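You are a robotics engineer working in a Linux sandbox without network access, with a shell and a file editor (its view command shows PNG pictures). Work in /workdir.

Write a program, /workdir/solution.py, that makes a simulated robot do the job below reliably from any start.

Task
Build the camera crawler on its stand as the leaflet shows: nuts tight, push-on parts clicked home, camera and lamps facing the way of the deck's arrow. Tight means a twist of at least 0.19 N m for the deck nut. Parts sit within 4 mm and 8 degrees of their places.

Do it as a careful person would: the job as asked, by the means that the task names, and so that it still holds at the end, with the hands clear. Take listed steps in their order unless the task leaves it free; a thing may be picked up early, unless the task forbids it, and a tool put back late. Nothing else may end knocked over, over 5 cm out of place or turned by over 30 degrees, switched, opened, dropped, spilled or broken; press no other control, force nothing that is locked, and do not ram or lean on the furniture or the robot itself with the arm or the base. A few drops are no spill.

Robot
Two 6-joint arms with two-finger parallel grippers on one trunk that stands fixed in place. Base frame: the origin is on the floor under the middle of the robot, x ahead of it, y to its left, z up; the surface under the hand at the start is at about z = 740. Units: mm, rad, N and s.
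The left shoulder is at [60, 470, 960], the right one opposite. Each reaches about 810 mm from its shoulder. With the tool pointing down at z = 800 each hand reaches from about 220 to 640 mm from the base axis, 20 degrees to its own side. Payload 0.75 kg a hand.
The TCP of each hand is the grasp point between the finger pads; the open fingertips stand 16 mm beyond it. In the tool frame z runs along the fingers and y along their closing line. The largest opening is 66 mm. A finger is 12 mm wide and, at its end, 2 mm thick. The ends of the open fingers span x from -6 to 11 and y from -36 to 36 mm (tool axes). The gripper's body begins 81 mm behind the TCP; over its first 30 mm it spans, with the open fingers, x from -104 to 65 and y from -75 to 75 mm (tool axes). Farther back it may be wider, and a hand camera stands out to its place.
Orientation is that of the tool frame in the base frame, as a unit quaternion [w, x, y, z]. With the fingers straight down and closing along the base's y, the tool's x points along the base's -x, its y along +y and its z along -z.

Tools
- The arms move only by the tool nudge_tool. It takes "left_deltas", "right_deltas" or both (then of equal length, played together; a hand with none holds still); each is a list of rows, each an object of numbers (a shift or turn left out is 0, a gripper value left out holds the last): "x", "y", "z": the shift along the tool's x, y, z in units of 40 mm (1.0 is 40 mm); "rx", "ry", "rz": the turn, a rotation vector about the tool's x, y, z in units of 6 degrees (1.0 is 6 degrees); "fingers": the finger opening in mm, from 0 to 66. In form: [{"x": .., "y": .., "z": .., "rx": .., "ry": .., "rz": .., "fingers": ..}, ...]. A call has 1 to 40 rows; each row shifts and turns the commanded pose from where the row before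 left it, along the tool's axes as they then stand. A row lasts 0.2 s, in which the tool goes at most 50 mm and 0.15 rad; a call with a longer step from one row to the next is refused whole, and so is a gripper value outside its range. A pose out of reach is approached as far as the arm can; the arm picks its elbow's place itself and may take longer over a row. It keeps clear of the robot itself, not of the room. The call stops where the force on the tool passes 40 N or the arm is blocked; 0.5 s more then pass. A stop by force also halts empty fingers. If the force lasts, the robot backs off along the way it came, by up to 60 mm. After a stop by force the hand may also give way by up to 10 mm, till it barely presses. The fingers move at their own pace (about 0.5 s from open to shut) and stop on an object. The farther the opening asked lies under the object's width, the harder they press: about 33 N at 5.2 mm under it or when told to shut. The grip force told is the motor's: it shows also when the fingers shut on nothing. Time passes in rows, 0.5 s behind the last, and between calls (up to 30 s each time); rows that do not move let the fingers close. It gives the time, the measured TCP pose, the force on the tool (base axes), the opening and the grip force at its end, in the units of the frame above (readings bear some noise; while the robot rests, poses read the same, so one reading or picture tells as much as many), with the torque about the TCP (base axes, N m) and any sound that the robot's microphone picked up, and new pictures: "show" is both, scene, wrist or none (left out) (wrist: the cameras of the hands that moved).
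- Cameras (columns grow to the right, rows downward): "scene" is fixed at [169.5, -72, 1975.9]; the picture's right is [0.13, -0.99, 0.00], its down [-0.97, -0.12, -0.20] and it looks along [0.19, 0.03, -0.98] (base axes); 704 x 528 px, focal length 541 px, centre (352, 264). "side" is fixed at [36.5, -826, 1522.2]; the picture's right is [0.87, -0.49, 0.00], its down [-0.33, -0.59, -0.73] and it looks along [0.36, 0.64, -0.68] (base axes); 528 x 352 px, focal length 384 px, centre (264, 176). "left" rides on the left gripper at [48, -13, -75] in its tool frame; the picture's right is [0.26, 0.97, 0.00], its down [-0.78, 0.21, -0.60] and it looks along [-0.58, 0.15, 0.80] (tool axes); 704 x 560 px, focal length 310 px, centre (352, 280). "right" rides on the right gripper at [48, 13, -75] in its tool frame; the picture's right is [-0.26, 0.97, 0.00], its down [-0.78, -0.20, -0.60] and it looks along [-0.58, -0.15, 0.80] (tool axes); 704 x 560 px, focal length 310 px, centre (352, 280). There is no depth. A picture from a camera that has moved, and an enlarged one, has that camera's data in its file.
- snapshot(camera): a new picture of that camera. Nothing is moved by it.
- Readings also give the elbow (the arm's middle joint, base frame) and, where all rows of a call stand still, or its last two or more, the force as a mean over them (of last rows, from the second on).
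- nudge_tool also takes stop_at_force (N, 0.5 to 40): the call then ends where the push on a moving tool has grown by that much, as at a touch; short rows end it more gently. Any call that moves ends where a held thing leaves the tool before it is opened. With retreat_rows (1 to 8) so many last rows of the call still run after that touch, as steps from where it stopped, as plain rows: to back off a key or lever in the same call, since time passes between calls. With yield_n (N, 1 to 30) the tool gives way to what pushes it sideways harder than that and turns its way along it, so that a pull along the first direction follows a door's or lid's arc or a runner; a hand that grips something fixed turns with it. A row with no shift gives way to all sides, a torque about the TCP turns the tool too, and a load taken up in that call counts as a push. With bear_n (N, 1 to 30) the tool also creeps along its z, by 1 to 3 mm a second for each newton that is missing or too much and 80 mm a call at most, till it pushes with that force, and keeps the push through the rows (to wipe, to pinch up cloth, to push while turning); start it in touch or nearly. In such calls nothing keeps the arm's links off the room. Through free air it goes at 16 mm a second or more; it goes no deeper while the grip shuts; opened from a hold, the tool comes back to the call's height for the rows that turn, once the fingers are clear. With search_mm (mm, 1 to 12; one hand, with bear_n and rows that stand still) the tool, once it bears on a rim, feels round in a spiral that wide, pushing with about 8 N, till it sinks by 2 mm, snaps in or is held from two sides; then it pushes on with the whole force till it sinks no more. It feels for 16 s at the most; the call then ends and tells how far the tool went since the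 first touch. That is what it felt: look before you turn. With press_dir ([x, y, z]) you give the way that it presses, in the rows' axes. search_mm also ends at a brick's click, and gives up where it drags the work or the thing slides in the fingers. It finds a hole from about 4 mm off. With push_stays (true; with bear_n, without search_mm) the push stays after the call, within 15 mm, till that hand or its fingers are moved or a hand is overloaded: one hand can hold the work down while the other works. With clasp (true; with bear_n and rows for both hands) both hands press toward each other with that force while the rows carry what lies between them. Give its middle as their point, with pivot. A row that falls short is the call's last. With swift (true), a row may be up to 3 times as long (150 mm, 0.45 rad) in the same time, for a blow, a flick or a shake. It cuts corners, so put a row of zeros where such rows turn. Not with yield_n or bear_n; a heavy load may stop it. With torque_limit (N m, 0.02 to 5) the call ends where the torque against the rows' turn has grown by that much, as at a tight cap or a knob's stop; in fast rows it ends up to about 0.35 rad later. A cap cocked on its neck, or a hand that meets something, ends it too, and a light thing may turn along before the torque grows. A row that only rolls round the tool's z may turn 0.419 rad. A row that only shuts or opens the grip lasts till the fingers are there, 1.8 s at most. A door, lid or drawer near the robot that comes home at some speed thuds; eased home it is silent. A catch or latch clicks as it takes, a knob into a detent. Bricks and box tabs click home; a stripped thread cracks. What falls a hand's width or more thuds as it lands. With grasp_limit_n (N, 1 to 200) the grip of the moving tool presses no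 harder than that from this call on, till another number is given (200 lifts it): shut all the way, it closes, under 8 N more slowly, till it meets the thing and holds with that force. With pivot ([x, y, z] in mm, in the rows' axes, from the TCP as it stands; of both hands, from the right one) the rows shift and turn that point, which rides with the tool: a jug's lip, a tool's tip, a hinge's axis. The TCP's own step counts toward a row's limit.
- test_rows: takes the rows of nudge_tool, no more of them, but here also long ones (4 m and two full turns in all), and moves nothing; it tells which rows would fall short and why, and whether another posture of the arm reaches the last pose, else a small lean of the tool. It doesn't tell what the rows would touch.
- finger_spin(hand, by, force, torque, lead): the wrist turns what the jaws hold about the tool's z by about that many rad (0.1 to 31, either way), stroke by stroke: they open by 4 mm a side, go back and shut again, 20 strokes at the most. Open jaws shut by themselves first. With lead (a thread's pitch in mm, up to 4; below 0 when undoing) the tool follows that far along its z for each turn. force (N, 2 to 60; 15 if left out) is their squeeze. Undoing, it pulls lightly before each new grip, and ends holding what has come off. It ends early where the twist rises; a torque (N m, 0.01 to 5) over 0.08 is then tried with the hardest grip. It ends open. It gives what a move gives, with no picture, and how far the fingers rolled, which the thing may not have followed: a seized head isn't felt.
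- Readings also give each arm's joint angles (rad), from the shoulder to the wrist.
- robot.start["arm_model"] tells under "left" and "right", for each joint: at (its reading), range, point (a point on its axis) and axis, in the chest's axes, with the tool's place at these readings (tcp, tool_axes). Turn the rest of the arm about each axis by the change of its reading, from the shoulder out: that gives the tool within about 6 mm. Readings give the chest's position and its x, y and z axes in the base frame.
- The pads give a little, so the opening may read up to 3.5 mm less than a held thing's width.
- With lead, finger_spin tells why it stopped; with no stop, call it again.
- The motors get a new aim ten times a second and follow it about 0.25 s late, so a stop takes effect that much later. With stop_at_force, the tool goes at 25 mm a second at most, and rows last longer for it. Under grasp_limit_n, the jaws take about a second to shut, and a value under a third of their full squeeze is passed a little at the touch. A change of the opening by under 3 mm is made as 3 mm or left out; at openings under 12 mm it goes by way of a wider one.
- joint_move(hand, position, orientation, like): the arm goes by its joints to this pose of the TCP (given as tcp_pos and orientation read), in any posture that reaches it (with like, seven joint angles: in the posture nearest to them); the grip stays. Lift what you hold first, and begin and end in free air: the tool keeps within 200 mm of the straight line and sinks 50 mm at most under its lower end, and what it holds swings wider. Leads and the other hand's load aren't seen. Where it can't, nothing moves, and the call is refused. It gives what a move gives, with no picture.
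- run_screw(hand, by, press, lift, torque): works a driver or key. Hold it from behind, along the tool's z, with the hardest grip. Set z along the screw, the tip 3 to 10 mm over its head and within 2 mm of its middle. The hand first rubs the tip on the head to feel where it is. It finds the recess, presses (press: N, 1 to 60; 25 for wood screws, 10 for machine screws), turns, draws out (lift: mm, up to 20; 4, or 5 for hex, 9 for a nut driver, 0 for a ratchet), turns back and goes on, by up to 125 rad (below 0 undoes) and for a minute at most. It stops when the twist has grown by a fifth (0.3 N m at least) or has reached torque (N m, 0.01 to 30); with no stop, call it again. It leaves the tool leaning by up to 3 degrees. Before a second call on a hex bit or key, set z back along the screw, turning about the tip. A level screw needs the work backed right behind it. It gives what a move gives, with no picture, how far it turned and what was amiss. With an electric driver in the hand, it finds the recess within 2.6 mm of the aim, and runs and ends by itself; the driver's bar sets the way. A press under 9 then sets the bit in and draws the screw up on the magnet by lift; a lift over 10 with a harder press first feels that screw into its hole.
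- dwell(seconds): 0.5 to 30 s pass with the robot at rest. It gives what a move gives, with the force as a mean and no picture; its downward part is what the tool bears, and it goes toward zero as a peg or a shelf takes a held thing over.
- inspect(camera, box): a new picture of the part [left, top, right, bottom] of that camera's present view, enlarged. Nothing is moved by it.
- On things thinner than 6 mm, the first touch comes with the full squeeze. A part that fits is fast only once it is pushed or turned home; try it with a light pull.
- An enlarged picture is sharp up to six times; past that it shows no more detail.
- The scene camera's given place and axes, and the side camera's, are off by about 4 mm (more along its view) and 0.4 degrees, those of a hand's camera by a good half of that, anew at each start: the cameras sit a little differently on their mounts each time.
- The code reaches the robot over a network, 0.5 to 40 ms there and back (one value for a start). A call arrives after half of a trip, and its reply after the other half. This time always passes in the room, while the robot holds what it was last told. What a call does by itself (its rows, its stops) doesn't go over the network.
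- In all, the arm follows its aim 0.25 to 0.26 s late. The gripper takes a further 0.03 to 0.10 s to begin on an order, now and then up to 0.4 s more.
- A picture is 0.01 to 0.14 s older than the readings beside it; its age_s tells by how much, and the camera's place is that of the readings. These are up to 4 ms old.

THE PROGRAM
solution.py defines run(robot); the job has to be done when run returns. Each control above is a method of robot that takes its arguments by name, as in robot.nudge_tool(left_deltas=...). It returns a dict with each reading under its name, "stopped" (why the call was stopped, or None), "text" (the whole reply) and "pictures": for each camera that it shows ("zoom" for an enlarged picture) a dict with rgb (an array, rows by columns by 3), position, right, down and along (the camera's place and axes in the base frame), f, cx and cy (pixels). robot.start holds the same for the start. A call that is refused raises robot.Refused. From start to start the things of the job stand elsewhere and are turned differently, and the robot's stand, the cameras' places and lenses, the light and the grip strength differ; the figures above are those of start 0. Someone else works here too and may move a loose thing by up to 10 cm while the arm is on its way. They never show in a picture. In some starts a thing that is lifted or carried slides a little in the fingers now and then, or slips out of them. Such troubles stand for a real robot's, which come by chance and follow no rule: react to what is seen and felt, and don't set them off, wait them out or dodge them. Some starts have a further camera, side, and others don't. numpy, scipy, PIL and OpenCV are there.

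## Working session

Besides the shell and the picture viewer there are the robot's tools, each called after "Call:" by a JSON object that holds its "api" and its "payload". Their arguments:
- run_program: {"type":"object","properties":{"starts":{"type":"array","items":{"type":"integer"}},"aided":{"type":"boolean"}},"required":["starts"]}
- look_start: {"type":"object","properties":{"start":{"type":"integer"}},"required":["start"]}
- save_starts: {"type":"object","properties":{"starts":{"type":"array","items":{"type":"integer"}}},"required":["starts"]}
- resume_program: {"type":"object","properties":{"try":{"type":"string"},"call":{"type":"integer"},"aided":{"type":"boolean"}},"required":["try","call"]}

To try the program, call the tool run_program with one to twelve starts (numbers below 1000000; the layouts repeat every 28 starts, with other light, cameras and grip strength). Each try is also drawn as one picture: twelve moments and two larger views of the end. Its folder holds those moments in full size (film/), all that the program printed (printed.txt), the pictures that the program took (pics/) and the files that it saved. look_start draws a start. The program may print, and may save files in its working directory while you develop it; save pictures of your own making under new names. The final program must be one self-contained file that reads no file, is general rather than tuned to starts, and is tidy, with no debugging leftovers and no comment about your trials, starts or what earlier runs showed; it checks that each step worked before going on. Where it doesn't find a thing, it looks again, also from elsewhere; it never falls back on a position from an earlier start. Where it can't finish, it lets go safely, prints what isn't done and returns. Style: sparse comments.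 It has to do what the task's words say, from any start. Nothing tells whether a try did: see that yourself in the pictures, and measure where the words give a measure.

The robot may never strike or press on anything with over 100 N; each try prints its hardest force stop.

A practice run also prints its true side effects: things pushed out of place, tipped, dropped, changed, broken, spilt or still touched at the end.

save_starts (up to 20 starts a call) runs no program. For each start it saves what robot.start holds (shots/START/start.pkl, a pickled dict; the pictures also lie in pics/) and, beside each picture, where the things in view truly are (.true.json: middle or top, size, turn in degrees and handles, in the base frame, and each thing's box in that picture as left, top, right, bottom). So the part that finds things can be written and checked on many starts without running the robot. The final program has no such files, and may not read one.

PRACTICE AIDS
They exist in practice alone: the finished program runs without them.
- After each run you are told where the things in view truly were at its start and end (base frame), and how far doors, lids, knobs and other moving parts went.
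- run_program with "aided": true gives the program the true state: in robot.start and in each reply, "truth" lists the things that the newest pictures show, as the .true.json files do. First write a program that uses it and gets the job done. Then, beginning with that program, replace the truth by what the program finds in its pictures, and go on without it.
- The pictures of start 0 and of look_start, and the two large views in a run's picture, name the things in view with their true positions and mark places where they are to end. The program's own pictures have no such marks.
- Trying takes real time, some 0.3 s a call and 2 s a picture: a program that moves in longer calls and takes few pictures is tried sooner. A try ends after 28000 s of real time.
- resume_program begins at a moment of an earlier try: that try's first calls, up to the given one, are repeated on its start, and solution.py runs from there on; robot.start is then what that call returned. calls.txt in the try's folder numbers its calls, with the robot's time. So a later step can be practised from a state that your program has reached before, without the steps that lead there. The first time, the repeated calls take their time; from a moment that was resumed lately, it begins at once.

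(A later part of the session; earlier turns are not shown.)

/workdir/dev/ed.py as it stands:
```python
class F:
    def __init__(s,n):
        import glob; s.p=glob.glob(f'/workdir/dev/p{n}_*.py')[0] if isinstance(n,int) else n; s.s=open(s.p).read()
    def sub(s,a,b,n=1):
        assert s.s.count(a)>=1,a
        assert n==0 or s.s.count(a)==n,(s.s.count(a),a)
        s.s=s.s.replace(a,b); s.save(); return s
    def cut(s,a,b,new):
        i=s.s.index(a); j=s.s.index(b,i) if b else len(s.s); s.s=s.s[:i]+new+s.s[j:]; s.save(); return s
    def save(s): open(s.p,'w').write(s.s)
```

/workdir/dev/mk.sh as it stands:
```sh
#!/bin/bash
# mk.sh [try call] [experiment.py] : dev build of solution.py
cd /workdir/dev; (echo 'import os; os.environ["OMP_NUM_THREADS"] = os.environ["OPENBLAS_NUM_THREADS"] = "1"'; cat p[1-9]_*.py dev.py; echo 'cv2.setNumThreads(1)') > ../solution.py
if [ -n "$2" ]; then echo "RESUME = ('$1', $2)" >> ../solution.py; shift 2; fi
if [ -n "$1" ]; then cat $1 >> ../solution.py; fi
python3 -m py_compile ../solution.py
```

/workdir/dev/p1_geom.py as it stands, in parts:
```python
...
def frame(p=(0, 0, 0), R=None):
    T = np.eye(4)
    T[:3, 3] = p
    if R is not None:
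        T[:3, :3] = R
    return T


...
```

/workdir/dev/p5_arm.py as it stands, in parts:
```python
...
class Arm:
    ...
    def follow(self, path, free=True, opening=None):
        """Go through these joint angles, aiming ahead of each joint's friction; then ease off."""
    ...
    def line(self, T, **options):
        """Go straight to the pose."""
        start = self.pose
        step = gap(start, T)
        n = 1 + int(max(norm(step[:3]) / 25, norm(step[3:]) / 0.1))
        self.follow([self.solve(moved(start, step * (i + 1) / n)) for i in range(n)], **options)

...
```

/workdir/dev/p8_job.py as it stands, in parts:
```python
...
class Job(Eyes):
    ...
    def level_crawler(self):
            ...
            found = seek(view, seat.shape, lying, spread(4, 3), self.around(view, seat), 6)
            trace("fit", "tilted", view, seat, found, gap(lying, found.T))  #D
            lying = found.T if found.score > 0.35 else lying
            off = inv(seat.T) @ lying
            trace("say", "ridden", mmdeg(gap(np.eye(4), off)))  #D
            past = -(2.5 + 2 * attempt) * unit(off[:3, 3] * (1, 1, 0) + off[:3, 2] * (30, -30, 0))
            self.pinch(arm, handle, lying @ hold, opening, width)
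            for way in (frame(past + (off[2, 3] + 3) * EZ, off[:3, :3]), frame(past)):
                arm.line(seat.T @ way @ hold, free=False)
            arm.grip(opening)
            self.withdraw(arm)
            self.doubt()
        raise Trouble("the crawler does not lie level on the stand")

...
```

```bash
cd /workdir/dev && cat p5_arm.py
```

```text
# ---------------------------------------------------------------- the arms

FRICTION = np.array([4.5, 13.5, 6.0, 3.0, 1.8, 5.0]) / 1000
STIFFNESS = np.array([75, 265, 200, 55, 100, 12]) * 1000.0
SLIP = np.array([1.6, 2.7, 3.0, 1.2, 1.8, 1.6]) / 1000
JOINT_SETS = np.array(list(itertools.product((0, 1), repeat=6)))
WIDEST = 66.0
BLADES = Shape([hull([(x, side * (33 + y), z) for xs, ys, z in (((-1.4, 8.8), (0, 0.8), 16.5), ((-20.4, 18.7), (5.3, 26), -36))
                      for x in xs for y in ys], BLACK) for side in BOTH], 1.0)
BLADES.edges = BLADES.edges[BLADES.edges[:, 2] > -25]


class Trouble(Exception):
    """A step did not go as planned."""


class Missing(Trouble):
    """A thing was looked for everywhere, in vain."""


@lru_cache
def finger_shape(opening):
    """What the fingers hide from their camera."""
    solids, y = [], opening / 2
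    for s in BOTH:
        levels = (((-2.4, 9.8), (-0.5, 1.8), 17.5), ((-27, 23), (6, 29), -52))
        solids += [hull([(x, s * (y + t), z) for xs, ts, z in levels for x in xs for t in ts], FINGER),
                   rod((22, s * (y + 5), -48), (22, s * (y + 24), -48), 10.5, FINGER),
                   box((-24, 24), (s * (y + 6), s * (y + 28)), (-82, -52), FINGER)]
    return Shape(solids, 50)


def zoom_box(view, points):
    """The smallest box of the picture's own shape that holds the points, as far as the picture does."""
    uv = np.clip(view.pixels(points), 0, view.size)
    half = view.size * np.clip((np.ptp(uv, axis=0) / view.size).max(), 1 / 6, 1) / 2
    middle = np.clip((uv.min(0) + uv.max(0)) / 2, half, view.size - half)
    return [float(x) for x in np.r_[middle - half, middle + half]]


class Arm:
    """Moves one arm in true joint angles, which are the readings plus offsets; base is how far it stands off its place."""

    def __init__(self, robot, side):
        self.robot, self.side = robot, side
        self.lens = View.of(robot.start["pictures"][side])
        self.offsets, self.base, self.drift, self.gains = np.zeros(6), np.eye(4), np.zeros(3), np.ones(3)
        self.load = self.hold = self.pick = self.plainness = self.snapped = None
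        self.read(robot.start)
        self.mount = self.told_mount = frame((47.63, -12.65 * SIDES[side], -75), self.pose[:3, :3].T @ self.lens.T[:3, :3])
        self.drift = (self.lens.T @ inv(self.mount))[:3, 3] - self.pose[:3, 3]
        self.read(robot.start)
        self.aim = self.joints.copy()
        self.way, self.bias, self.sag = np.zeros((3, 6))
        self.opening, self.adrift = WIDEST, False

    def read(self, reply):
        w, x, y, z = reply[self.side + "_orientation"]
        told = frame(reply[self.side + "_tcp_pos"] + self.drift, Rotation.from_quat([x, y, z, w]).as_matrix())
        joints = inverse(self.side, told)
        if np.isnan(joints).any():
            joints = np.delete(reply[self.side + "_joint angles"], 2) * np.where([1, 0, 0, 1, 0, 1], -SIDES[self.side], 1)
        self.joints, self.width, self.reply = joints, reply[self.side + "_grip_width"], reply
        self.force = np.array(reply[self.side + "_ft_force"])
        self.snapped = self.snapped or "snap" in reply["text"].partition("heard:")[2].partition("\n")[0]

    @property
    def q(self):
        return self.joints + self.offsets

    @property
    def pose(self):
        return self.forward(self.q)

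    @property
    def holding(self):
        return self.width > self.load.kind.widths[self.pick.grip] - 6

    @property
    def swing(self):
        """How far the load is turned in the fingers from the grip that was meant."""
        return norm(rotvec(self.hold @ self.load.kind.grips[self.pick.grip]))

    @property
    def slide(self):
        """How far the load has slid in the fingers from the grip that was meant."""
        return norm(apply(self.hold @ self.load.kind.grips[self.pick.grip], PAD) - PAD)

    def forward(self, q):
        return self.base @ forward(self.side, q)

    def inverse(self, T):
        return inverse(self.side, inv(self.base) @ T)

    def solve(self, T):
        """Joint angles for the pose, or for one a little nearer where it needs the arm's full stretch."""
        inward = unit(shoulder(self.side) - apply(T, -HAND * EZ))
        for mm in range(25):
            q = self.inverse(frame(mm * inward) @ T)
            if q[2] - self.offsets[2] - ELBOW_BEND > 0.16:
                if abs(q[5] - self.q[5]) > 5 and abs(q[5]) > 3:
                    q[5] -= 2 * np.pi * np.sign(q[5])
                return q
        raise Trouble("a pose is out of reach")

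    def rows_to(self, aim):
        aim = np.clip(aim, LOWEST, HIGHEST)
        for n in itertools.count(max(1, int(np.abs(aim - self.aim).max() / 0.14))):
            poses = [forward(self.side, q) for q in np.linspace(self.aim, aim, n + 1)]
            steps = np.array([gap(a, b) for a, b in zip(poses, poses[1:])])
            if np.linalg.norm(steps[:, :3], axis=1).max() < 42 and np.linalg.norm(steps[:, 3:], axis=1).max() < 0.14:
                self.aim = aim
                return [row_between(a, b) for a, b in zip(poses, poses[1:])]

    def send(self, rows, moving=True, **options):
        while rows:
            self.read(self.robot.nudge_tool(**{self.side + "_deltas": rows[:40]}, **options))
            trace("nudge", self, len(rows), options)  #D
            rows = rows[40:]
            if self.reply["stopped"] or "out of reach" in self.reply["text"] or "search_mm" in options:
                self.aim, self.bias, self.adrift = self.joints + self.sag, self.sag, True
                if not options and moving:
                    raise Trouble(f"the {self.side} arm was stopped: {self.reply['stopped'] or 'out of reach'}")
                break

    def give(self, force, tip):
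        """How far the joints give when the tip, a point in the tool's frame, pushes with that force."""
        return jacobian(self.side, self.q).T @ np.r_[force, np.cross(self.pose[:3, :3] @ tip, force)] / STIFFNESS

    def push(self, force, tip):
        ahead = self.give(-force * EZ, tip)
        self.send(self.rows_to(self.joints + self.bias + ahead + np.clip(ahead, -FRICTION, FRICTION)) + [{}] * 4)

    def press(self, most, tip, lowest):
        """Push down ever harder, till something snaps, the force is the most allowed or the tip has sunk to that height."""
        force, level = 5, apply(self.pose, tip)[2]
        for _ in range(16):
            self.push(force, tip)
            before, level = level, apply(self.pose, tip)[2]
            trace("say", "push", force, level - lowest, self.force, self.width)  #D
            if self.snapped or level < lowest or norm(self.force) > 36 or (force == most and before - level < 1):
                break
            force = min(force + 4 * (before - level < 1.5), most)
        self.follow([self.q], free=False)

    def feel(self, force, search):
        """Feel round for a way down."""
        self.send([{}] * 5, bear_n=force, search_mm=search, press_dir=(-forward(self.side, self.aim)[2, :3]).tolist())

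    def roll(self, by, **options):
        """Turn only the last joint; gives the twist against it."""
        self.send(self.rows_to(self.aim + by * np.eye(6)[5]) + [{}] * 3, **options)
        return -float(self.reply[self.side + "_wrist_torque"] @ self.pose[:3, 2])

    def anchor(self):
        """In free air, make the robot's commanded pose the one that is reckoned with here."""
        if self.adrift:
            aim, like = self.joints + self.sag, self.reply[self.side + "_joint angles"]
            T = forward(self.side, aim)
            x, y, z, w = Rotation.from_matrix(T[:3, :3]).as_quat().tolist()
            before = self.pose  #D
            self.read(self.robot.joint_move(hand=self.side, position=(T[:3, 3] - self.drift).tolist(),
                                            orientation=[w, x, y, z], like=list(like)))
            trace("say", "anchor", mmdeg(gap(before, self.pose)), (self.sag * 1e3).round())  #D
            self.aim, self.bias, self.adrift = aim, self.sag, False

    def follow(self, path, free=True, opening=None):
        """Go through these joint angles, aiming ahead of each joint's friction; then ease off."""
        rows, last = [], self.q
        for q in path:
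            way = np.sign(q - last) * (np.abs(q - last) > 1e-4)
            self.way = np.where(way != 0, way, self.way)
            rows += self.rows_to(q - self.offsets + self.bias + way * FRICTION)
            last = q
        rows += [{}, {}] + self.rows_to(q - self.offsets + self.bias)
        if opening is not None and opening != self.opening:
            self.opening = rows[0]["fingers"] = float(opening)
        self.send(rows)
        if free:
            self.bias = (self.bias + self.aim - self.joints) / 2

    def line(self, T, **options):
        """Go straight to the pose."""
        start = self.pose
        step = gap(start, T)
        n = 1 + int(max(norm(step[:3]) / 25, norm(step[3:]) / 0.1))
        self.follow([self.solve(moved(start, step * (i + 1) / n)) for i in range(n)], **options)

    def miss(self, T):
        step = gap(self.pose, T)
        return max(norm(step[:3]), 60 * norm(step[3:]))

    def trim(self, T, tip=PAD, upward=0.3, free=True):
        """Make a small move toward the pose with only those joints that are worth moving; tells whether any were.
        What counts is the place of the tip, a point in the tool's frame, and its height only by that share."""
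        lever = np.eye(6)
        lever[:3, 3:] = -skew(self.pose[:3, :3] @ tip)
        weights = np.array([[1], [1], [upward], [50], [50], [50]]) * lever
        J, miss = weights @ jacobian(self.side, self.q), weights @ gap(self.pose, T)
        steps = np.linalg.pinv(J * JOINT_SETS[:, None], 1e-6) @ miss * JOINT_SETS
        slips = np.linalg.norm(J, axis=0) * SLIP * JOINT_SETS * np.where(steps * self.way > 0, 0.5, 1)
        step = steps[np.argmin(((steps @ J.T - miss) ** 2 + slips ** 2).sum(1))]
        if step.any():
            self.follow([self.q + step / 2, self.q + step], free)
        return bool(step.any())

    def reach(self, T, within=0.7, tries=4, tip=PAD, upward=0.3):
        """Go straight to the pose and correct what is left."""
        if self.miss(T) > 6:
            self.line(T)
        for _ in range(tries):
            off = (apply(T, tip) - apply(self.pose, tip)) * (1, 1, upward)
            trace("reach", off, gap(self.pose, T))  #D
            if max(norm(off), 40 * norm(gap(self.pose, T)[3:])) < within or not self.trim(T, tip, upward):
                break

    def grip(self, opening):
        self.opening = float(opening)
        self.send([{"fingers": self.opening}], moving=False)

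    def camera(self, joints=None):
        return self.forward((self.joints if joints is None else joints) + self.offsets) @ self.mount

    def picture(self, points=None):
        """A view from the hand, enlarged round the points, and the joint readings that go with it."""
        if points is None:
            picture = self.robot.snapshot(camera=self.side)["pictures"][self.side]
        else:
            whole = View(self.lens.rgb, self.lens.f, *self.lens.centre, self.camera())
            picture = self.robot.inspect(camera=self.side, box=zoom_box(whole, points))["pictures"]["zoom"]
        view = View.of(picture, self.gains)
        joints = inverse(self.side, view.T @ inv(self.told_mount))
        view.joints = self.joints if np.isnan(joints).any() else joints
        view.T = self.camera(view.joints)
        view.hand = view.T @ inv(self.mount)
        view.hidden = [(finger_shape(round(self.width)), view.hand)]
        return view

    def find_fingers(self, views):
        """Set the camera's mount by the open fingers in its views."""
        views = [View(v.rgb, v.f, *v.centre, self.told_mount) for v in views]
        prior = spread(2, 0.25)
        starts = [seek(v, BLADES, np.eye(4), prior, (), 5, depths=(-2.5, 0, 2.5)) for v in views[:3]]
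        found = fit(views, BLADES, np.eye(4), prior, spans=(4, 2), start=max(starts, key=lambda f: f.score).T)
        trace("fingers", self.side, found.score, gap(np.eye(4), found.T))  #D
        if found.score > 0.3:
            self.mount = inv(found.T) @ self.told_mount


Sighting = namedtuple("Sighting", "arm view thing seen info")


def sighting(arm, view, thing, found, prior):
    """What a fit tells of the thing's pose before the camera, apart from the prior and with the slop of the arm."""
    back = np.kron(np.eye(2), view.T[:3, :3].T)
    doubt = np.linalg.inv(found.info - 0.9 * prior) + np.linalg.inv(spread(*((0.5, 0.15) if arm else (1.0, 0.5))))
    return Sighting(arm, view, thing, inv(view.T) @ found.T, np.linalg.cholesky(np.linalg.inv(back @ doubt @ back.T)).T)


def calibrate(arms, sightings, flat):
    """Solve for each arm's joint offsets, camera mount and base, the scene camera's error and the poses of the things seen."""
    things = list(dict.fromkeys(s.thing for s in sightings))
    sizes = np.array([[0.03] * 6, [0.3] * 3 + [0.3 * DEG] * 3, [5, 5, 1.2, 0.007, 0.007, 0.001]] * 2 + [[4, 4, 7, 0.007, 0.007, 0.007]] +
                     [[20, 20, 0.2, 0.001, 0.001, 0.2] if t in flat else [20, 20, 10, 0.2, 0.2, 0.2] for t in things])
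    pivots = {arm: frame(shoulder(arm.side)) for arm in arms}

    def unpack(x):
        x = x.reshape(-1, 6) * sizes
        models = {arm: (offsets, moved(shift(z=10), mount) @ shift(z=-10) @ arm.mount, moved(pivots[arm], base) @ inv(pivots[arm]))
                  for arm, (offsets, mount, base) in zip(arms, np.split(x[:6], 2))}
        return models, moved(np.eye(4), x[6]), {t: moved(t.T, step) for t, step in zip(things, x[7:])}

    def misses(x):
        models, scene, poses = unpack(x)
        eyes = {}
        for s in sightings:
            if s.view not in eyes:
                offsets, mount, base = models.get(s.arm, [None] * 3)
                eyes[s.view] = inv(base @ forward(s.arm.side, s.view.joints + offsets) @ mount if s.arm else s.view.T @ scene)
        now = np.array([eyes[s.view] @ poses[s.thing] for s in sightings])
        turns = Rotation.from_matrix(now[:, :3, :3] @ seen[:, :3, :3].transpose(0, 2, 1)).as_rotvec()
        return np.r_[np.einsum("nij,nj->ni", infos, np.c_[(now - seen)[:, :3, 3], turns]).ravel(), x]

    seen, infos = np.array([s.seen for s in sightings]), np.array([s.info for s in sightings])
    result = least_squares(misses, np.zeros(sizes.size), loss="soft_l1", f_scale=1.5, max_nfev=25, ftol=1e-4)
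    models, scene, poses = unpack(result.x)
    trace("calibrate", np.abs(result.fun[:6 * len(sightings)]).reshape(-1, 6).max(1), (result.x.reshape(-1, 6) * sizes)[:7] * 1e3)  #D
    for arm in arms:
        arm.offsets, arm.mount, arm.base = models[arm]
    for thing in things:
        thing.T = poses[thing]
    return scene
```

```bash
cd /workdir/dev && cat lg.sh; bash lg.sh 057_start2030 960 1130 "fit base|seated|truth" 200 | head -90
```

```text
#!/bin/bash
# lg.sh run from to [exclude-regex] : compact log
grep -E "^\[" /workdir/runs/$1*/log.txt | awk -v a=$2 -v b=$3 '{n=substr($1,2)+0; if (n>=a && n<=b) print}' | grep -vE "${4:-fit stays|survey|truth|anchor|CHECKP|RELERR}" | sed -E 's/nudge_tool the (right|left) tool went since the first touch//; s/stopped in row [0-9]+ \((right|left) hand\)//; s/ say / /; s/it sank and bears again, or is held from two sides CMD=MEAS/SANK/; s/ +/ /g; s/\[ /[/g; s/ \]/]/g; s/ F \[[^]]*\] w ([0-9.]+) t [0-9]+/ w\1/; s/ fit / /; s/wheel unit/wheel/; s/@.*//' | cut -c1-${5:-130}
[960] down receiver [0.4 -0.3 2.7 0. -0.3 -0.1] w38.90
[961] TEXT : [-2.9, 0.0, 0.3]
[961] felt receiver [-2.6 -0.1 2.7 -1.2 -2.9 0.7] w38.90
[962] held receiver 0.67 75 [0. -0. -0. 0.1 0.1 0.] at [373.1 325.1 848.5] [4.6 0. 0. -0.3]
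[962] seen receiver [-2.6 -0.1 2.7 -1.2 -2.8 0.7] w38.90
[963] push 5 7.58 [12.9 -4.7 14.1] 38.90
[964] push 9 6.69 [13.2 -3.9 22.3] 38.90
[965] push 13 -0.36 [4.8 1.3 19.5] 38.90
[971] anchor [-0. 0.3 0.4 0.1 0.1 -0.] [-3. -15. -12. -0. 2. -2.]
[971] CHECKPOINT 12 clock 1832.2 real 1829 cpu 274
[974] agreement 0.29 [-22.7 -3.9 -2.1 -3.7 -2.5 1.2]
[977] agreement 0.41 [-22.7 -3.9 -2.1 -3.7 -2.5 1.2]
[980] agreement 0.42 [-22.7 -3.9 -2.1 -3.7 -2.5 1.2]
[980] TROUBLE the crawler is not where it was 
[992] stays deck 0.06 686 [3. 0.1 1. -0.1 0.4 1.7] at [438.6 268.1 830.7] 
[992] crawler deck 0.55 735 [-12.8 14.9 -0. -0.1 -0.1 5.3] at [422.8 282.9 829.8] 
[992] stays lamp 0.65 94 [0.5 -0.3 -0.7 -0.4 -0.9 0.2] at [481.3 -15.7 761.] [0.5 -1.1 -0.1 -0.3]
[992] stays lamp 0.72 84 [0.3 -0.1 -1. -0.9 -1.2 -0.1] at [361.4 127.8 750.7] [0. -1.3 -0.2 -0.5]
[992] stays roll bar 0.65 163 [0.7 -0.7 -0.4 0.1 -0.7 0.1] at [519.4 -210.9 748.6] 
[992] stays roll bar 0.73 161 [0.5 -0.7 -0.2 0.1 -0.4 0.1] at [519.5 -164.9 748.8] 
[992] stays antenna 0.75 61 [0.4 -0.5 0. -0. -0.4 0.] at [435.8 -38.7 749.] 
[992] stays antenna 0.77 60 [0.3 -0.4 0. 0. -0.3 0.] at [436. 11.3 749.] 
[992] stays mast camera 0.75 206 [0.7 -0. -2.4 -0.7 -0.8 0.4] at [610.2 164.9 757.6] 
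[992] survey [('leaf', [789.0, 236.0, 875.0]), ('part', [497.0, -97.0, 756.0]), ('boar', [499.0, 529.0, 749.0]), ('stan', [436.0, 268.0, 768.0]), ('lamp', [482.0, 3.0, 762.0]), ('lamp', [372.0, 114.0,
[995] agreement 0.13 [-6.5 2.3 3.2 0.7 -1.9 4.5]
[998] agreement 0.35 [-21.2 0.5 4.5 0.1 -6.2 3.7]
[1001] agreement 0.36 [-21.2 0.5 4.5 0.1 -6.2 3.7]
[1005] tilted deck 0.47 348 [0.6 0.2 -0.5 0.1 0. 0.] at [421.1 283.1 833.7] 
[1005] ridden [-20.9 1. 4. 0.2 -6.2 3.7]
[1013] pinch 30.00 30.60 [-0.3 -0.8 -1. -0. -0.1 -0.4]
[1022] agreement 0.45 [-9.1 1.1 5.4 0.3 -6.1 3.6]
[1025] agreement 0.41 [-9.1 1.1 5.4 0.3 -6.1 3.6]
[1028] agreement 0.40 [-9.4 1. 5.5 0.3 -6.1 3.5]
[1032] tilted deck 0.50 363 [0.3 0.4 -0.4 -0.2 -0. 0.1] at [429.8 275.6 834.9] 
[1032] ridden [-9.5 1.5 5.1 0.2 -6.2 3.6]
[1040] pinch 30.00 30.60 [-0.5 -0.2 0.6 0.2 0.4 -0.]
[1049] agreement 0.48 [-5. 0.8 5.6 1. -5.7 3.5]
[1052] agreement 0.43 [-5. 0.8 5.6 1. -5.7 3.5]
[1056] tilted deck 0.53 359 [0.2 0.4 0. -0.2 0.1 0.] at [432.8 272.5 835.4] 
[1056] ridden [-4.6 2.1 5.9 0.5 -5.9 2.5]
[1063] pinch 30.00 30.60 [-0.3 -0.2 -1. -0.2 0.2 -0.1]
[1072] agreement 0.46 [-9.6 3.2 5.5 3. -4.4 1.8]
[1075] agreement 0.42 [-9.6 3.2 5.5 3. -4.4 1.8]
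[1078] agreement 0.40 [-10. 3.5 5.4 3. -4.4 1.8]
[1082] tilted deck 0.54 346 [0.2 0.2 -0.3 -0.3 0. 0.1] at [432.5 270.4 835.] 
[1082] ridden [-4.5 1.1 5.8 3.1 -4.5 1.9]
[1089] pinch 30.00 30.60 [0.4 -0.9 0.2 -0.1 -0.4 -0.]
[1095] TROUBLE the crawler does not lie level on the stand 
[1107] stays deck 0.44 608 [-1.4 -2.6 0.6 3.4 -3.4 0.9] at [433.7 263.9 829.8] 
[1107] stays lamp 0.65 94 [0.4 -0.3 -0.7 -0.5 -0.9 0.2] at [481.3 -15.7 761.] [0.5 -1.1 -0.1 -0.3]
[1107] stays lamp 0.74 83 [0.2 -0.1 -0.9 -0.8 -1.2 -0.1] at [361.3 127.9 750.8] [0. -1.3 -0.2 -0.5]
[1107] stays roll bar 0.66 163 [0.7 -0.7 -0.4 0.1 -0.6 0.1] at [519.4 -210.9 748.6] 
[1107] stays roll bar 0.73 161 [0.5 -0.6 -0.2 0.1 -0.4 0.1] at [519.5 -164.9 748.8] 
[1107] stays antenna 0.75 61 [0.4 -0.5 0. -0. -0.4 0.] at [435.8 -38.7 749.] 
[1107] stays antenna 0.77 60 [0.3 -0.4 0. 0. -0.3 0.] at [436. 11.3 749.] 
[1107] stays mast camera 0.74 206 [0.7 -0. -2.4 -0.7 -0.8 0.4] at [610.2 164.9 757.6] 
[1107] survey [('leaf', [789.0, 236.0, 875.0]), ('part', [497.0, -97.0, 756.0]), ('boar', [499.0, 529.0, 749.0]), ('stan', [435.0, 266.0, 767.0]), ('lamp', [482.0, 3.0, 762.0]), ('lamp', [372.0, 114.0
[1110] agreement 0.41 [-0.4 -2.4 5.1 9.5 -0.1 0.3]
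[1113] agreement 0.47 [-0.3 -4.2 5.2 10.8 0.3 1.4]
[1117] tilted deck 0.56 356 [-0.2 0.3 -0.3 -0.3 0. 0.] at [431.8 263.9 834.1] 
[1117] ridden [-0.7 -4.1 4.8 10.5 0.1 1.5]
[1124] pinch 30.00 30.60 [-0.2 -0.4 -0.6 0.1 0. 0.1]
```

```bash
cd /workdir/runs/057_start2030 && ls; grep -E "^\[(101[3-9]|104[0-6]|106[3-8]|112[4-9]|113[0-9])\]" log.txt | cut -c1-220; sed -n '1013,1018p' calls.txt | cut -c1-300; cat /workdir/dev/dev.py | head -150
```

```text
calls.txt
ck1136.pkl
ck1139.pkl
ck1158.pkl
ck1183.pkl
ck1205.pkl
ck1219.pkl
ck122.pkl
ck1244.pkl
ck1257.pkl
ck1282.pkl
ck1301.pkl
ck1306.pkl
ck1312.pkl
ck1315.pkl
ck1328.pkl
ck1350.pkl
ck1356.pkl
ck1368.pkl
ck1391.pkl
ck1403.pkl
ck1424.pkl
ck1449.pkl
ck1457.pkl
ck1463.pkl
ck148.pkl
ck1485.pkl
ck1511.pkl
ck1519.pkl
ck1525.pkl
ck1528.pkl
ck1531.pkl
ck1537.pkl
ck1540.pkl
ck156.pkl
ck159.pkl
ck213.pkl
ck240.pkl
ck245.pkl
ck255.pkl
ck258.pkl
ck285.pkl
ck310.pkl
ck320.pkl
ck323.pkl
ck348.pkl
ck375.pkl
ck385.pkl
ck391.pkl
ck419.pkl
ck443.pkl
ck449.pkl
ck459.pkl
ck462.pkl
ck484.pkl
ck492.pkl
ck495.pkl
ck518.pkl
ck525.pkl
ck528.pkl
ck553.pkl
ck576.pkl
ck582.pkl
ck587.pkl
ck593.pkl
ck598.pkl
ck603.pkl
ck611.pkl
ck614.pkl
ck636.pkl
ck646.pkl
ck649.pkl
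ck65.pkl
ck671.pkl
ck679.pkl
ck775.pkl
ck797.pkl
ck823.pkl
ck829.pkl
ck837.pkl
ck935.pkl
ck958.pkl
ck971.pkl
film
film.png
fits.pkl
log.txt
pics
printed.txt
solution.py
[1013] pinch 30.00 30.60 [-0.3 -0.8 -1.  -0.  -0.1 -0.4]
[1040] pinch 30.00 30.60 [-0.5 -0.2  0.6  0.2  0.4 -0. ]
[1063] pinch 30.00 30.60 [-0.3 -0.2 -1.  -0.2  0.2 -0.1]
[1124] pinch 30.00 30.60 [-0.2 -0.4 -0.6  0.1  0.   0.1]
[1132] fit base deck 0.60 586 [ 1.1  0.6  0.1  0.  -0.  -0.3] at [436.2 267.  829.9] 
[1133] fit seated deck 0.59 591 [-0.  0.  0.  0.  0.  0.]
[1135] fit base deck 0.44 510 [ 0.   0.5 -0.  -0.   0.  -0. ] at [436.2 267.5 829.8] 
[1136] fit seated bumper 0.60 150 [-1.1 -0.8  0.5  0.7 -0.1  1.1]
[1136] CHECKPOINT 12 clock 2141.0 real 2078 cpu 360
[1138] fit base deck 0.52 394 [-0.6  0.4  0.  -0.1 -0.   0.1] at [435.6 268.  829.8] 
[1139] fit seated bumper 0.57 141 [-0.7  0.4  0.2 -0.2  0.   0.4]
[1139] CHECKPOINT 12 clock 2148.1 real 2084 cpu 362
1013 1929.1 s nudge_tool
1014 1930.4 s nudge_tool
1015 1931.7 s nudge_tool
1016 1932.6 s nudge_tool
1017 1934.2 s nudge_tool
1018 1935.5 s nudge_tool


# ---------------------------------------------------------------- dev harness
import pickle, time, traceback, os, json
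np.set_printoptions(precision=2, suppress=True, linewidth=220)
class Counted:
    def __init__(s, robot, n=0): s.truth = None; s.r, s.n, s.start, s.Refused, s.clock = robot, n, robot.start, robot.Refused, 0
    def __getattr__(s, name):
        def call(**kw):
            s.n += 1; r = getattr(s.r, name)(**kw); s.clock = r.get("clock", s.clock); s.truth = r.get("truth") or s.truth
            odd = [l for l in r["text"].split("\n") if l and not l.startswith(("left_", "right_", "chest", "clock", "stops so far", "picture", "Picture", "truth")) and "joints allow" not in l]
            if odd and name not in ("inspect", "snapshot"): say("TEXT", name, " | ".join(odd).replace("(the readings are from after the stop)", "").replace("; the commanded pose is now the measured one", " CMD=MEAS")[:600])
            return r
        return call
R = None; LOG = open("log.txt", "w", buffering=1); T0 = time.time(); FITS = open("fits.pkl", "wb")
def say(*a): print(f"[{R.n}]", *[f"{x:.2f}" if isinstance(x, (float, np.floating)) else x for x in a], file=LOG)
def mmdeg(g): return np.r_[g[:3], g[3:] / DEG].round(1)
class Pk(pickle.Pickler):
    def persistent_id(s, o):
        if o is R: return ("robot", 0)
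        if isinstance(o, Kind): return ("kind", KINDS.index(o))
        if isinstance(o, Shape): return ("shape", [k.shape for k in KINDS].index(o)) if any(k.shape is o for k in KINDS) else ("finger", round(2 * np.abs(o.lo[0][1] + 0.5)) if False else round(2 * (-o.hi[0][1] + 0.5)))
        if isinstance(o, type) and o.__name__ in ("Thing", "Seat", "Arm", "Job", "View", "Fit", "Option"): return ("cls", o.__name__)
class Un(pickle.Unpickler):
    def persistent_load(s, p):
        a, b = p
        return R if a == "robot" else KINDS[b] if a == "kind" else KINDS[b].shape if a == "shape" else finger_shape(b) if a == "finger" else globals()[b]
def trace(what, *a):
    if what == "nudge":
        arm = a[0]; say("  nudge", arm.side[0], a[1], a[2] or "", arm.pose[:3, 3].round(1), "F", arm.force, "w", arm.width, "bias", (arm.bias * 1e3).round(0)) if VERBOSE else None
    elif what == "fit":
        tag, view, thing, found = a[:4]
        say("fit", tag, thing.kind.name, found.score, round(found.count), mmdeg(a[4] if len(a) > 4 else gap(thing.T, found.T)), "at", found.T[:3, 3].round(1), thing.votes.round(1) if len(thing.votes) > 1 else "")
        Pk(FITS).dump(dict(n=R.n, tag=tag, kind=thing.kind, before=thing.T, found=found, T=view.T, f=view.f, centre=view.centre, others=JOB.around(view, thing if thing is not JOB.station else JOB.stand),
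                           jpg=cv2.imencode(".jpg", view.rgb if view.rgb.shape[1] < 800 else view.rgb[:8, :8], [1, 95])[1])); FITS.flush()
    elif what == "seated":
        view, seat, found = a
        say("fit seated", seat.kind.name, found.score, round(found.count), mmdeg(gap(np.eye(4), found.T)))
        Pk(FITS).dump(dict(n=R.n, tag="seated", kind=seat.kind, before=np.eye(4), found=found, T=view.T, f=view.f, centre=view.centre, others=view.hidden, jpg=cv2.imencode(".jpg", view.rgb, [1, 95])[1])); FITS.flush()
    elif what == "checkpoint":
        for t in a[0].loose + a[0].seats: t.relief = None
        with open(f"ck{R.n}.pkl", "wb") as f: Pk(f).dump(a[0])
        say("CHECKPOINT", sum(s.filled for s in a[0].seats), f"clock {R.clock:.1f} real {time.time() - T0:.0f} cpu {time.process_time():.0f}")
    elif what == "survey": say("survey", [(t.kind.name[:4], t.middle.round().tolist()) for t in a[1].loose])
    elif what == "reach": say("  reach", a[0], mmdeg(a[1])) if VERBOSE else None
    elif what == "lower": say("  lower", a[0], mmdeg(a[1]), a[2])
    elif what == "drag": say("  drag", mmdeg(a[0]), *a[1:])
    elif what == "pinch": say("pinch", a[0], a[1], mmdeg(a[2]))
    elif what == "hover": a[0].hover = a[1:3]; trace("checkpoint", a[0])
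    elif what == "truth":
        if "truth" in R.start:
            t = R.snapshot(camera="scene").get("truth", [])
            t = t["things"] if isinstance(t, dict) else t
            say("truth", [(x["name"].split()[-1], *x["centre"][:2], x["yaw"], x["tilt"], x["foot_top_z"]) for x in t if "centre" in x and (norm(np.array(x["centre"])[:2] - a[0].middle[:2]) < 12 and x["name"] in NAME and NAME[x["name"]] is a[0].kind or "chassis" in x["name"] or "stand" in x["name"])], "model", a[0].middle.round(1), round(heading(a[0].T)))
    elif what == "relative":
        if R.truth:
            t = R.truth["things"] if isinstance(R.truth, dict) else R.truth
            near = lambda thing: min([np.array(x["centre"]) - thing.middle for x in t if NAME.get(x["name"]) is thing.kind], key=norm, default=None)
            e1, e2 = near(a[0]), near(a[1].base)
            if e1 is not None and e2 is not None: say("RELERR", a[0].kind.name, (e1 - e2).round(1), "tool", ((e1 - e2) @ next(x for x in JOB.arms if x.load).pose[:3, :3]).round(1), "base", e2.round(1))
    elif what == "trouble": say("TROUBLE", a[0], "@", [x.name for x in traceback.extract_tb(a[0].__traceback__)][1:], "" if isinstance(a[0], Trouble) else traceback.format_exc())
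    elif what == "station": say("station", a[0][:2, 3], heading(a[0]), a[1], a[2])
    else: say(what, *a)
NAME={'work stand':STAND,'crawler chassis':CHASSIS,'crawler deck':DECK,'drive wheel unit':WHEEL,'battery pack':BATTERY,'crawler bumper':BUMPER,'radio receiver':RECEIVER,'mast camera':CAMERA,'deck nut':NUT,'roll bar':BAR}
VERBOSE = False; RESUME = None; EXPERIMENT = None
def run(robot):
    global R, JOB
    global RESUME
    if robot.start['clock'] < 1: RESUME = None
    if RESUME and not RESUME[1]:
        import glob
        cks = [(abs(float(l.split("clock ")[1].split()[0]) - robot.start["clock"]), int(l[1:l.index("]")]), p.split("/")[3]) for t in RESUME[0].split(",") for p in glob.glob(f"/workdir/runs/{t}*/log.txt") for l in open(p) if "CHECKPOINT" in l]
        RESUME = min(cks)[2], min(cks)[1]; print(min(cks))
    R = Counted(robot, RESUME[1] if RESUME else 0)
    try:
        JOB = Un(open(f"/workdir/runs/{RESUME[0]}/ck{RESUME[1]}.pkl", "rb")).load() if RESUME else Job(R)
        if RESUME and RESUME[0] < '035':
            JOB.calibrated = JOB.laid_out = True; JOB.ghosts = []; JOB.shunned = Bench(JOB.arms).shunned
        if RESUME and RESUME[0] < '036':
            JOB.tows = 0
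            for a in JOB.arms: a.sag = np.array([0, -0.022, -0.012, 0, 0, 0]) if a.adrift else a.bias
            for t in JOB.loose + JOB.seats:
                if t.kind is LAMP: t.votes = np.array([t.votes[0], 0, t.votes[1], 0])
        JOB.reserve = getattr(JOB,'reserve',0)
        JOB.shunned = {k: v if len(v) == 2 * len(k.grips) else np.zeros(2 * len(k.grips)) for k, v in JOB.shunned.items()}
        for x in JOB.seats: x.threaded = getattr(x, 'threaded', False)
        for a in JOB.arms: a.base = getattr(a, 'base', np.eye(4))
        JOB.ghosts = [g for g in JOB.ghosts if isinstance(g, Thing)]
        (EXPERIMENT or Job.build)(JOB)
    except Exception:
        say(traceback.format_exc()); print(traceback.format_exc()[-300:])
    if not EXPERIMENT: JOB.stand_down()
    import resource
    print("rss", resource.getrusage(0).ru_maxrss // 1024, "done", sum(s.done for s in JOB.seats), "calls", R.n, f"real {time.time() - T0:.0f} cpu {time.process_time():.0f}", "filled", sum(s.filled for s in JOB.seats))
```

```bash
cd /workdir/dev && python3 - <<'E'
from ed import *
F(8).sub("""                arm.line(seat.T @ way @ hold, free=False)
""","""                goal = seat.T @ way @ hold
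                arm.line(goal, free=False)
                arm.line(frame(np.clip((goal - arm.pose)[:3, 3], -10, 10)) @ goal, free=False)
            arm.follow([arm.q], free=False)
""")
E
grep -n "for way in (frame(past" -A 8 p8_job.py; ./mk.sh && echo built; cat allplan.sh; cat t21.py | head -60
```

```text
778:            for way in (frame(past + (off[2, 3] + 3) * EZ, off[:3, :3]), frame(past)):
779-                goal = seat.T @ way @ hold
780-                arm.line(goal, free=False)
781-                arm.line(frame(np.clip((goal - arm.pose)[:3, 3], -10, 10)) @ goal, free=False)
782-            arm.follow([arm.q], free=False)
783-            arm.grip(opening)
784-            self.withdraw(arm)
785-            self.doubt()
786-        raise Trouble("the crawler does not lie level on the stand")
built
#!/bin/bash
cd /workdir/dev; rm -f /tmp/gap*; export OMP_NUM_THREADS=1
python3 t21.py $(seq 0 2 27) > /tmp/planA.txt 2>&1 & python3 t21.py $(seq 1 2 27) > /tmp/planB.txt 2>&1; wait
from lib import *
def trace(w,*a):
    if w=='say': print('#',*a)
import lib; lib.trace=trace
def tl(T): return angle(T[:3,2],-EZ)
def rest_of(t): return int(np.argmax([max((r[2,:3]@S[:3,:3].T)@t.T[2,:3] for S in t.kind.twins) for r in t.kind.rests]))
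def dump(s,b,t):
    ter=Terrain(b.things()); im=cv2.applyColorMap(np.uint8(np.clip(np.sqrt((ter.heights-TABLE)/130),0,1)*255),cv2.COLORMAP_VIRIDIS); im[b.ground==0]//=2
    P=lambda p:(int(p[1]-AREA_LO[1]),int(p[0]-AREA_LO[0]))
    for a in b.arms: cv2.circle(im,P(shoulder(a.side)),590,(255,255,255),1)
    o=b.places(t.kind,b.things(t))
    for p in np.unique(np.round((o.part@np.r_[t.shape.middle,1])[:,:2]),axis=0): cv2.circle(im,P(p),5,(0,0,255),-1)
    cv2.circle(im,P(t.middle),30,(255,0,255),2); cv2.polylines(im,[np.array([P(p) for p in apply(b.station.T,[(125,78,0),(125,-78,0),(-125,-78,0),(-125,78,0)])])],True,(0,255,255))
    im=im[::-1,::-1][150:,240:].copy(); cv2.putText(im,f'{s} {t.kind.name}',(5,40),0,1.4,(255,255,255),2)
    cv2.imwrite(f'/tmp/gap{s}_{t.kind.name[:3]}.png',im)
    pickle.dump(dict(loose=[(KINDS.index(x.kind),x.T) for x in b.loose],i=b.loose.index(t),st=b.station.T,tow=b.tow,filled=[x.filled for x in b.seats]),open(f'/tmp/gap{s}_{t.kind.name[:3]}.pkl','wb'))
class Sim(Job):
    def __init__(b,s):
        Bench.__init__(b,[A('left'),A('right')]); b.ground=np.load(f'/tmp/ground{s}.npy'); b.loose=found(s); b.out=[]; b.s=s; b.n=0
    def take(b,t,plan):
        r=b.r=plan()
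        if r is None: raise Trouble()
        b.t=t; b.n+=1
        if b.n>70: raise SystemExit(' '.join(b.out))
        b.out.append(f"{t.kind.name[:3]}{r.pick.arm.side[0].upper()}{tl(r.pick.tool):.0f}/{tl(r.put.tool):.0f}{'*' if r.relays else ''}"); return r
    def lay(b,arm,T): b.t.T=T@inv(b.r.pick.part)@b.t.T
    def insert(b,arm,seat,twin): seat.filled=seat.done=True; b.loose.remove(b.t)
    def drag(b):
        for p in b.parts:
            if b.in_the_way(p,0): b.out.append('NOCLEAR '+p.kind.name); dump(b.s,b,p)
        b.stand.T=b.station.T; b.tow=None; b.out.append('>')
for s in map(int,sys.argv[1:]):
    t0=time.time(); b=Sim(s); T=b.stand.T; b.look_about=lambda k:None
    while b.station is None or b.tow or not b.laid_out: b.place_stand()
    st=b.station.T; t1=time.time(); b.reserve=0
    b.out=[f'{s}: {T[:2,3].round()} {heading(T):.0f} -> {st[:2,3].round()} {heading(st):.0f} ({t1-t0:.0f}s)']+b.out+['|']
    for x in b.seats:
        while not x.done:
            try: b.fit_next(x.kind)
            except Trouble:
                t=[t for t in b.parts if t.kind is x.kind]; x.filled=x.done=True
                if t:
                    t=t[0]; dump(s,b,t); b.out.append(f'NOROUTE({t.kind.name} {t.middle.round()} r{rest_of(t)} take {b.ways_to_take(t,b.things()).least():.0f})'); b.loose.remove(t)
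                else: b.out.append('MISSING '+x.kind.name)
    print(' '.join(b.out),f'| {b.n} legs {t1-t0:.0f}+{time.time()-t1:.0f}s',flush=True)
import resource; print("rss MB",resource.getrusage(0).ru_maxrss//1024)
```

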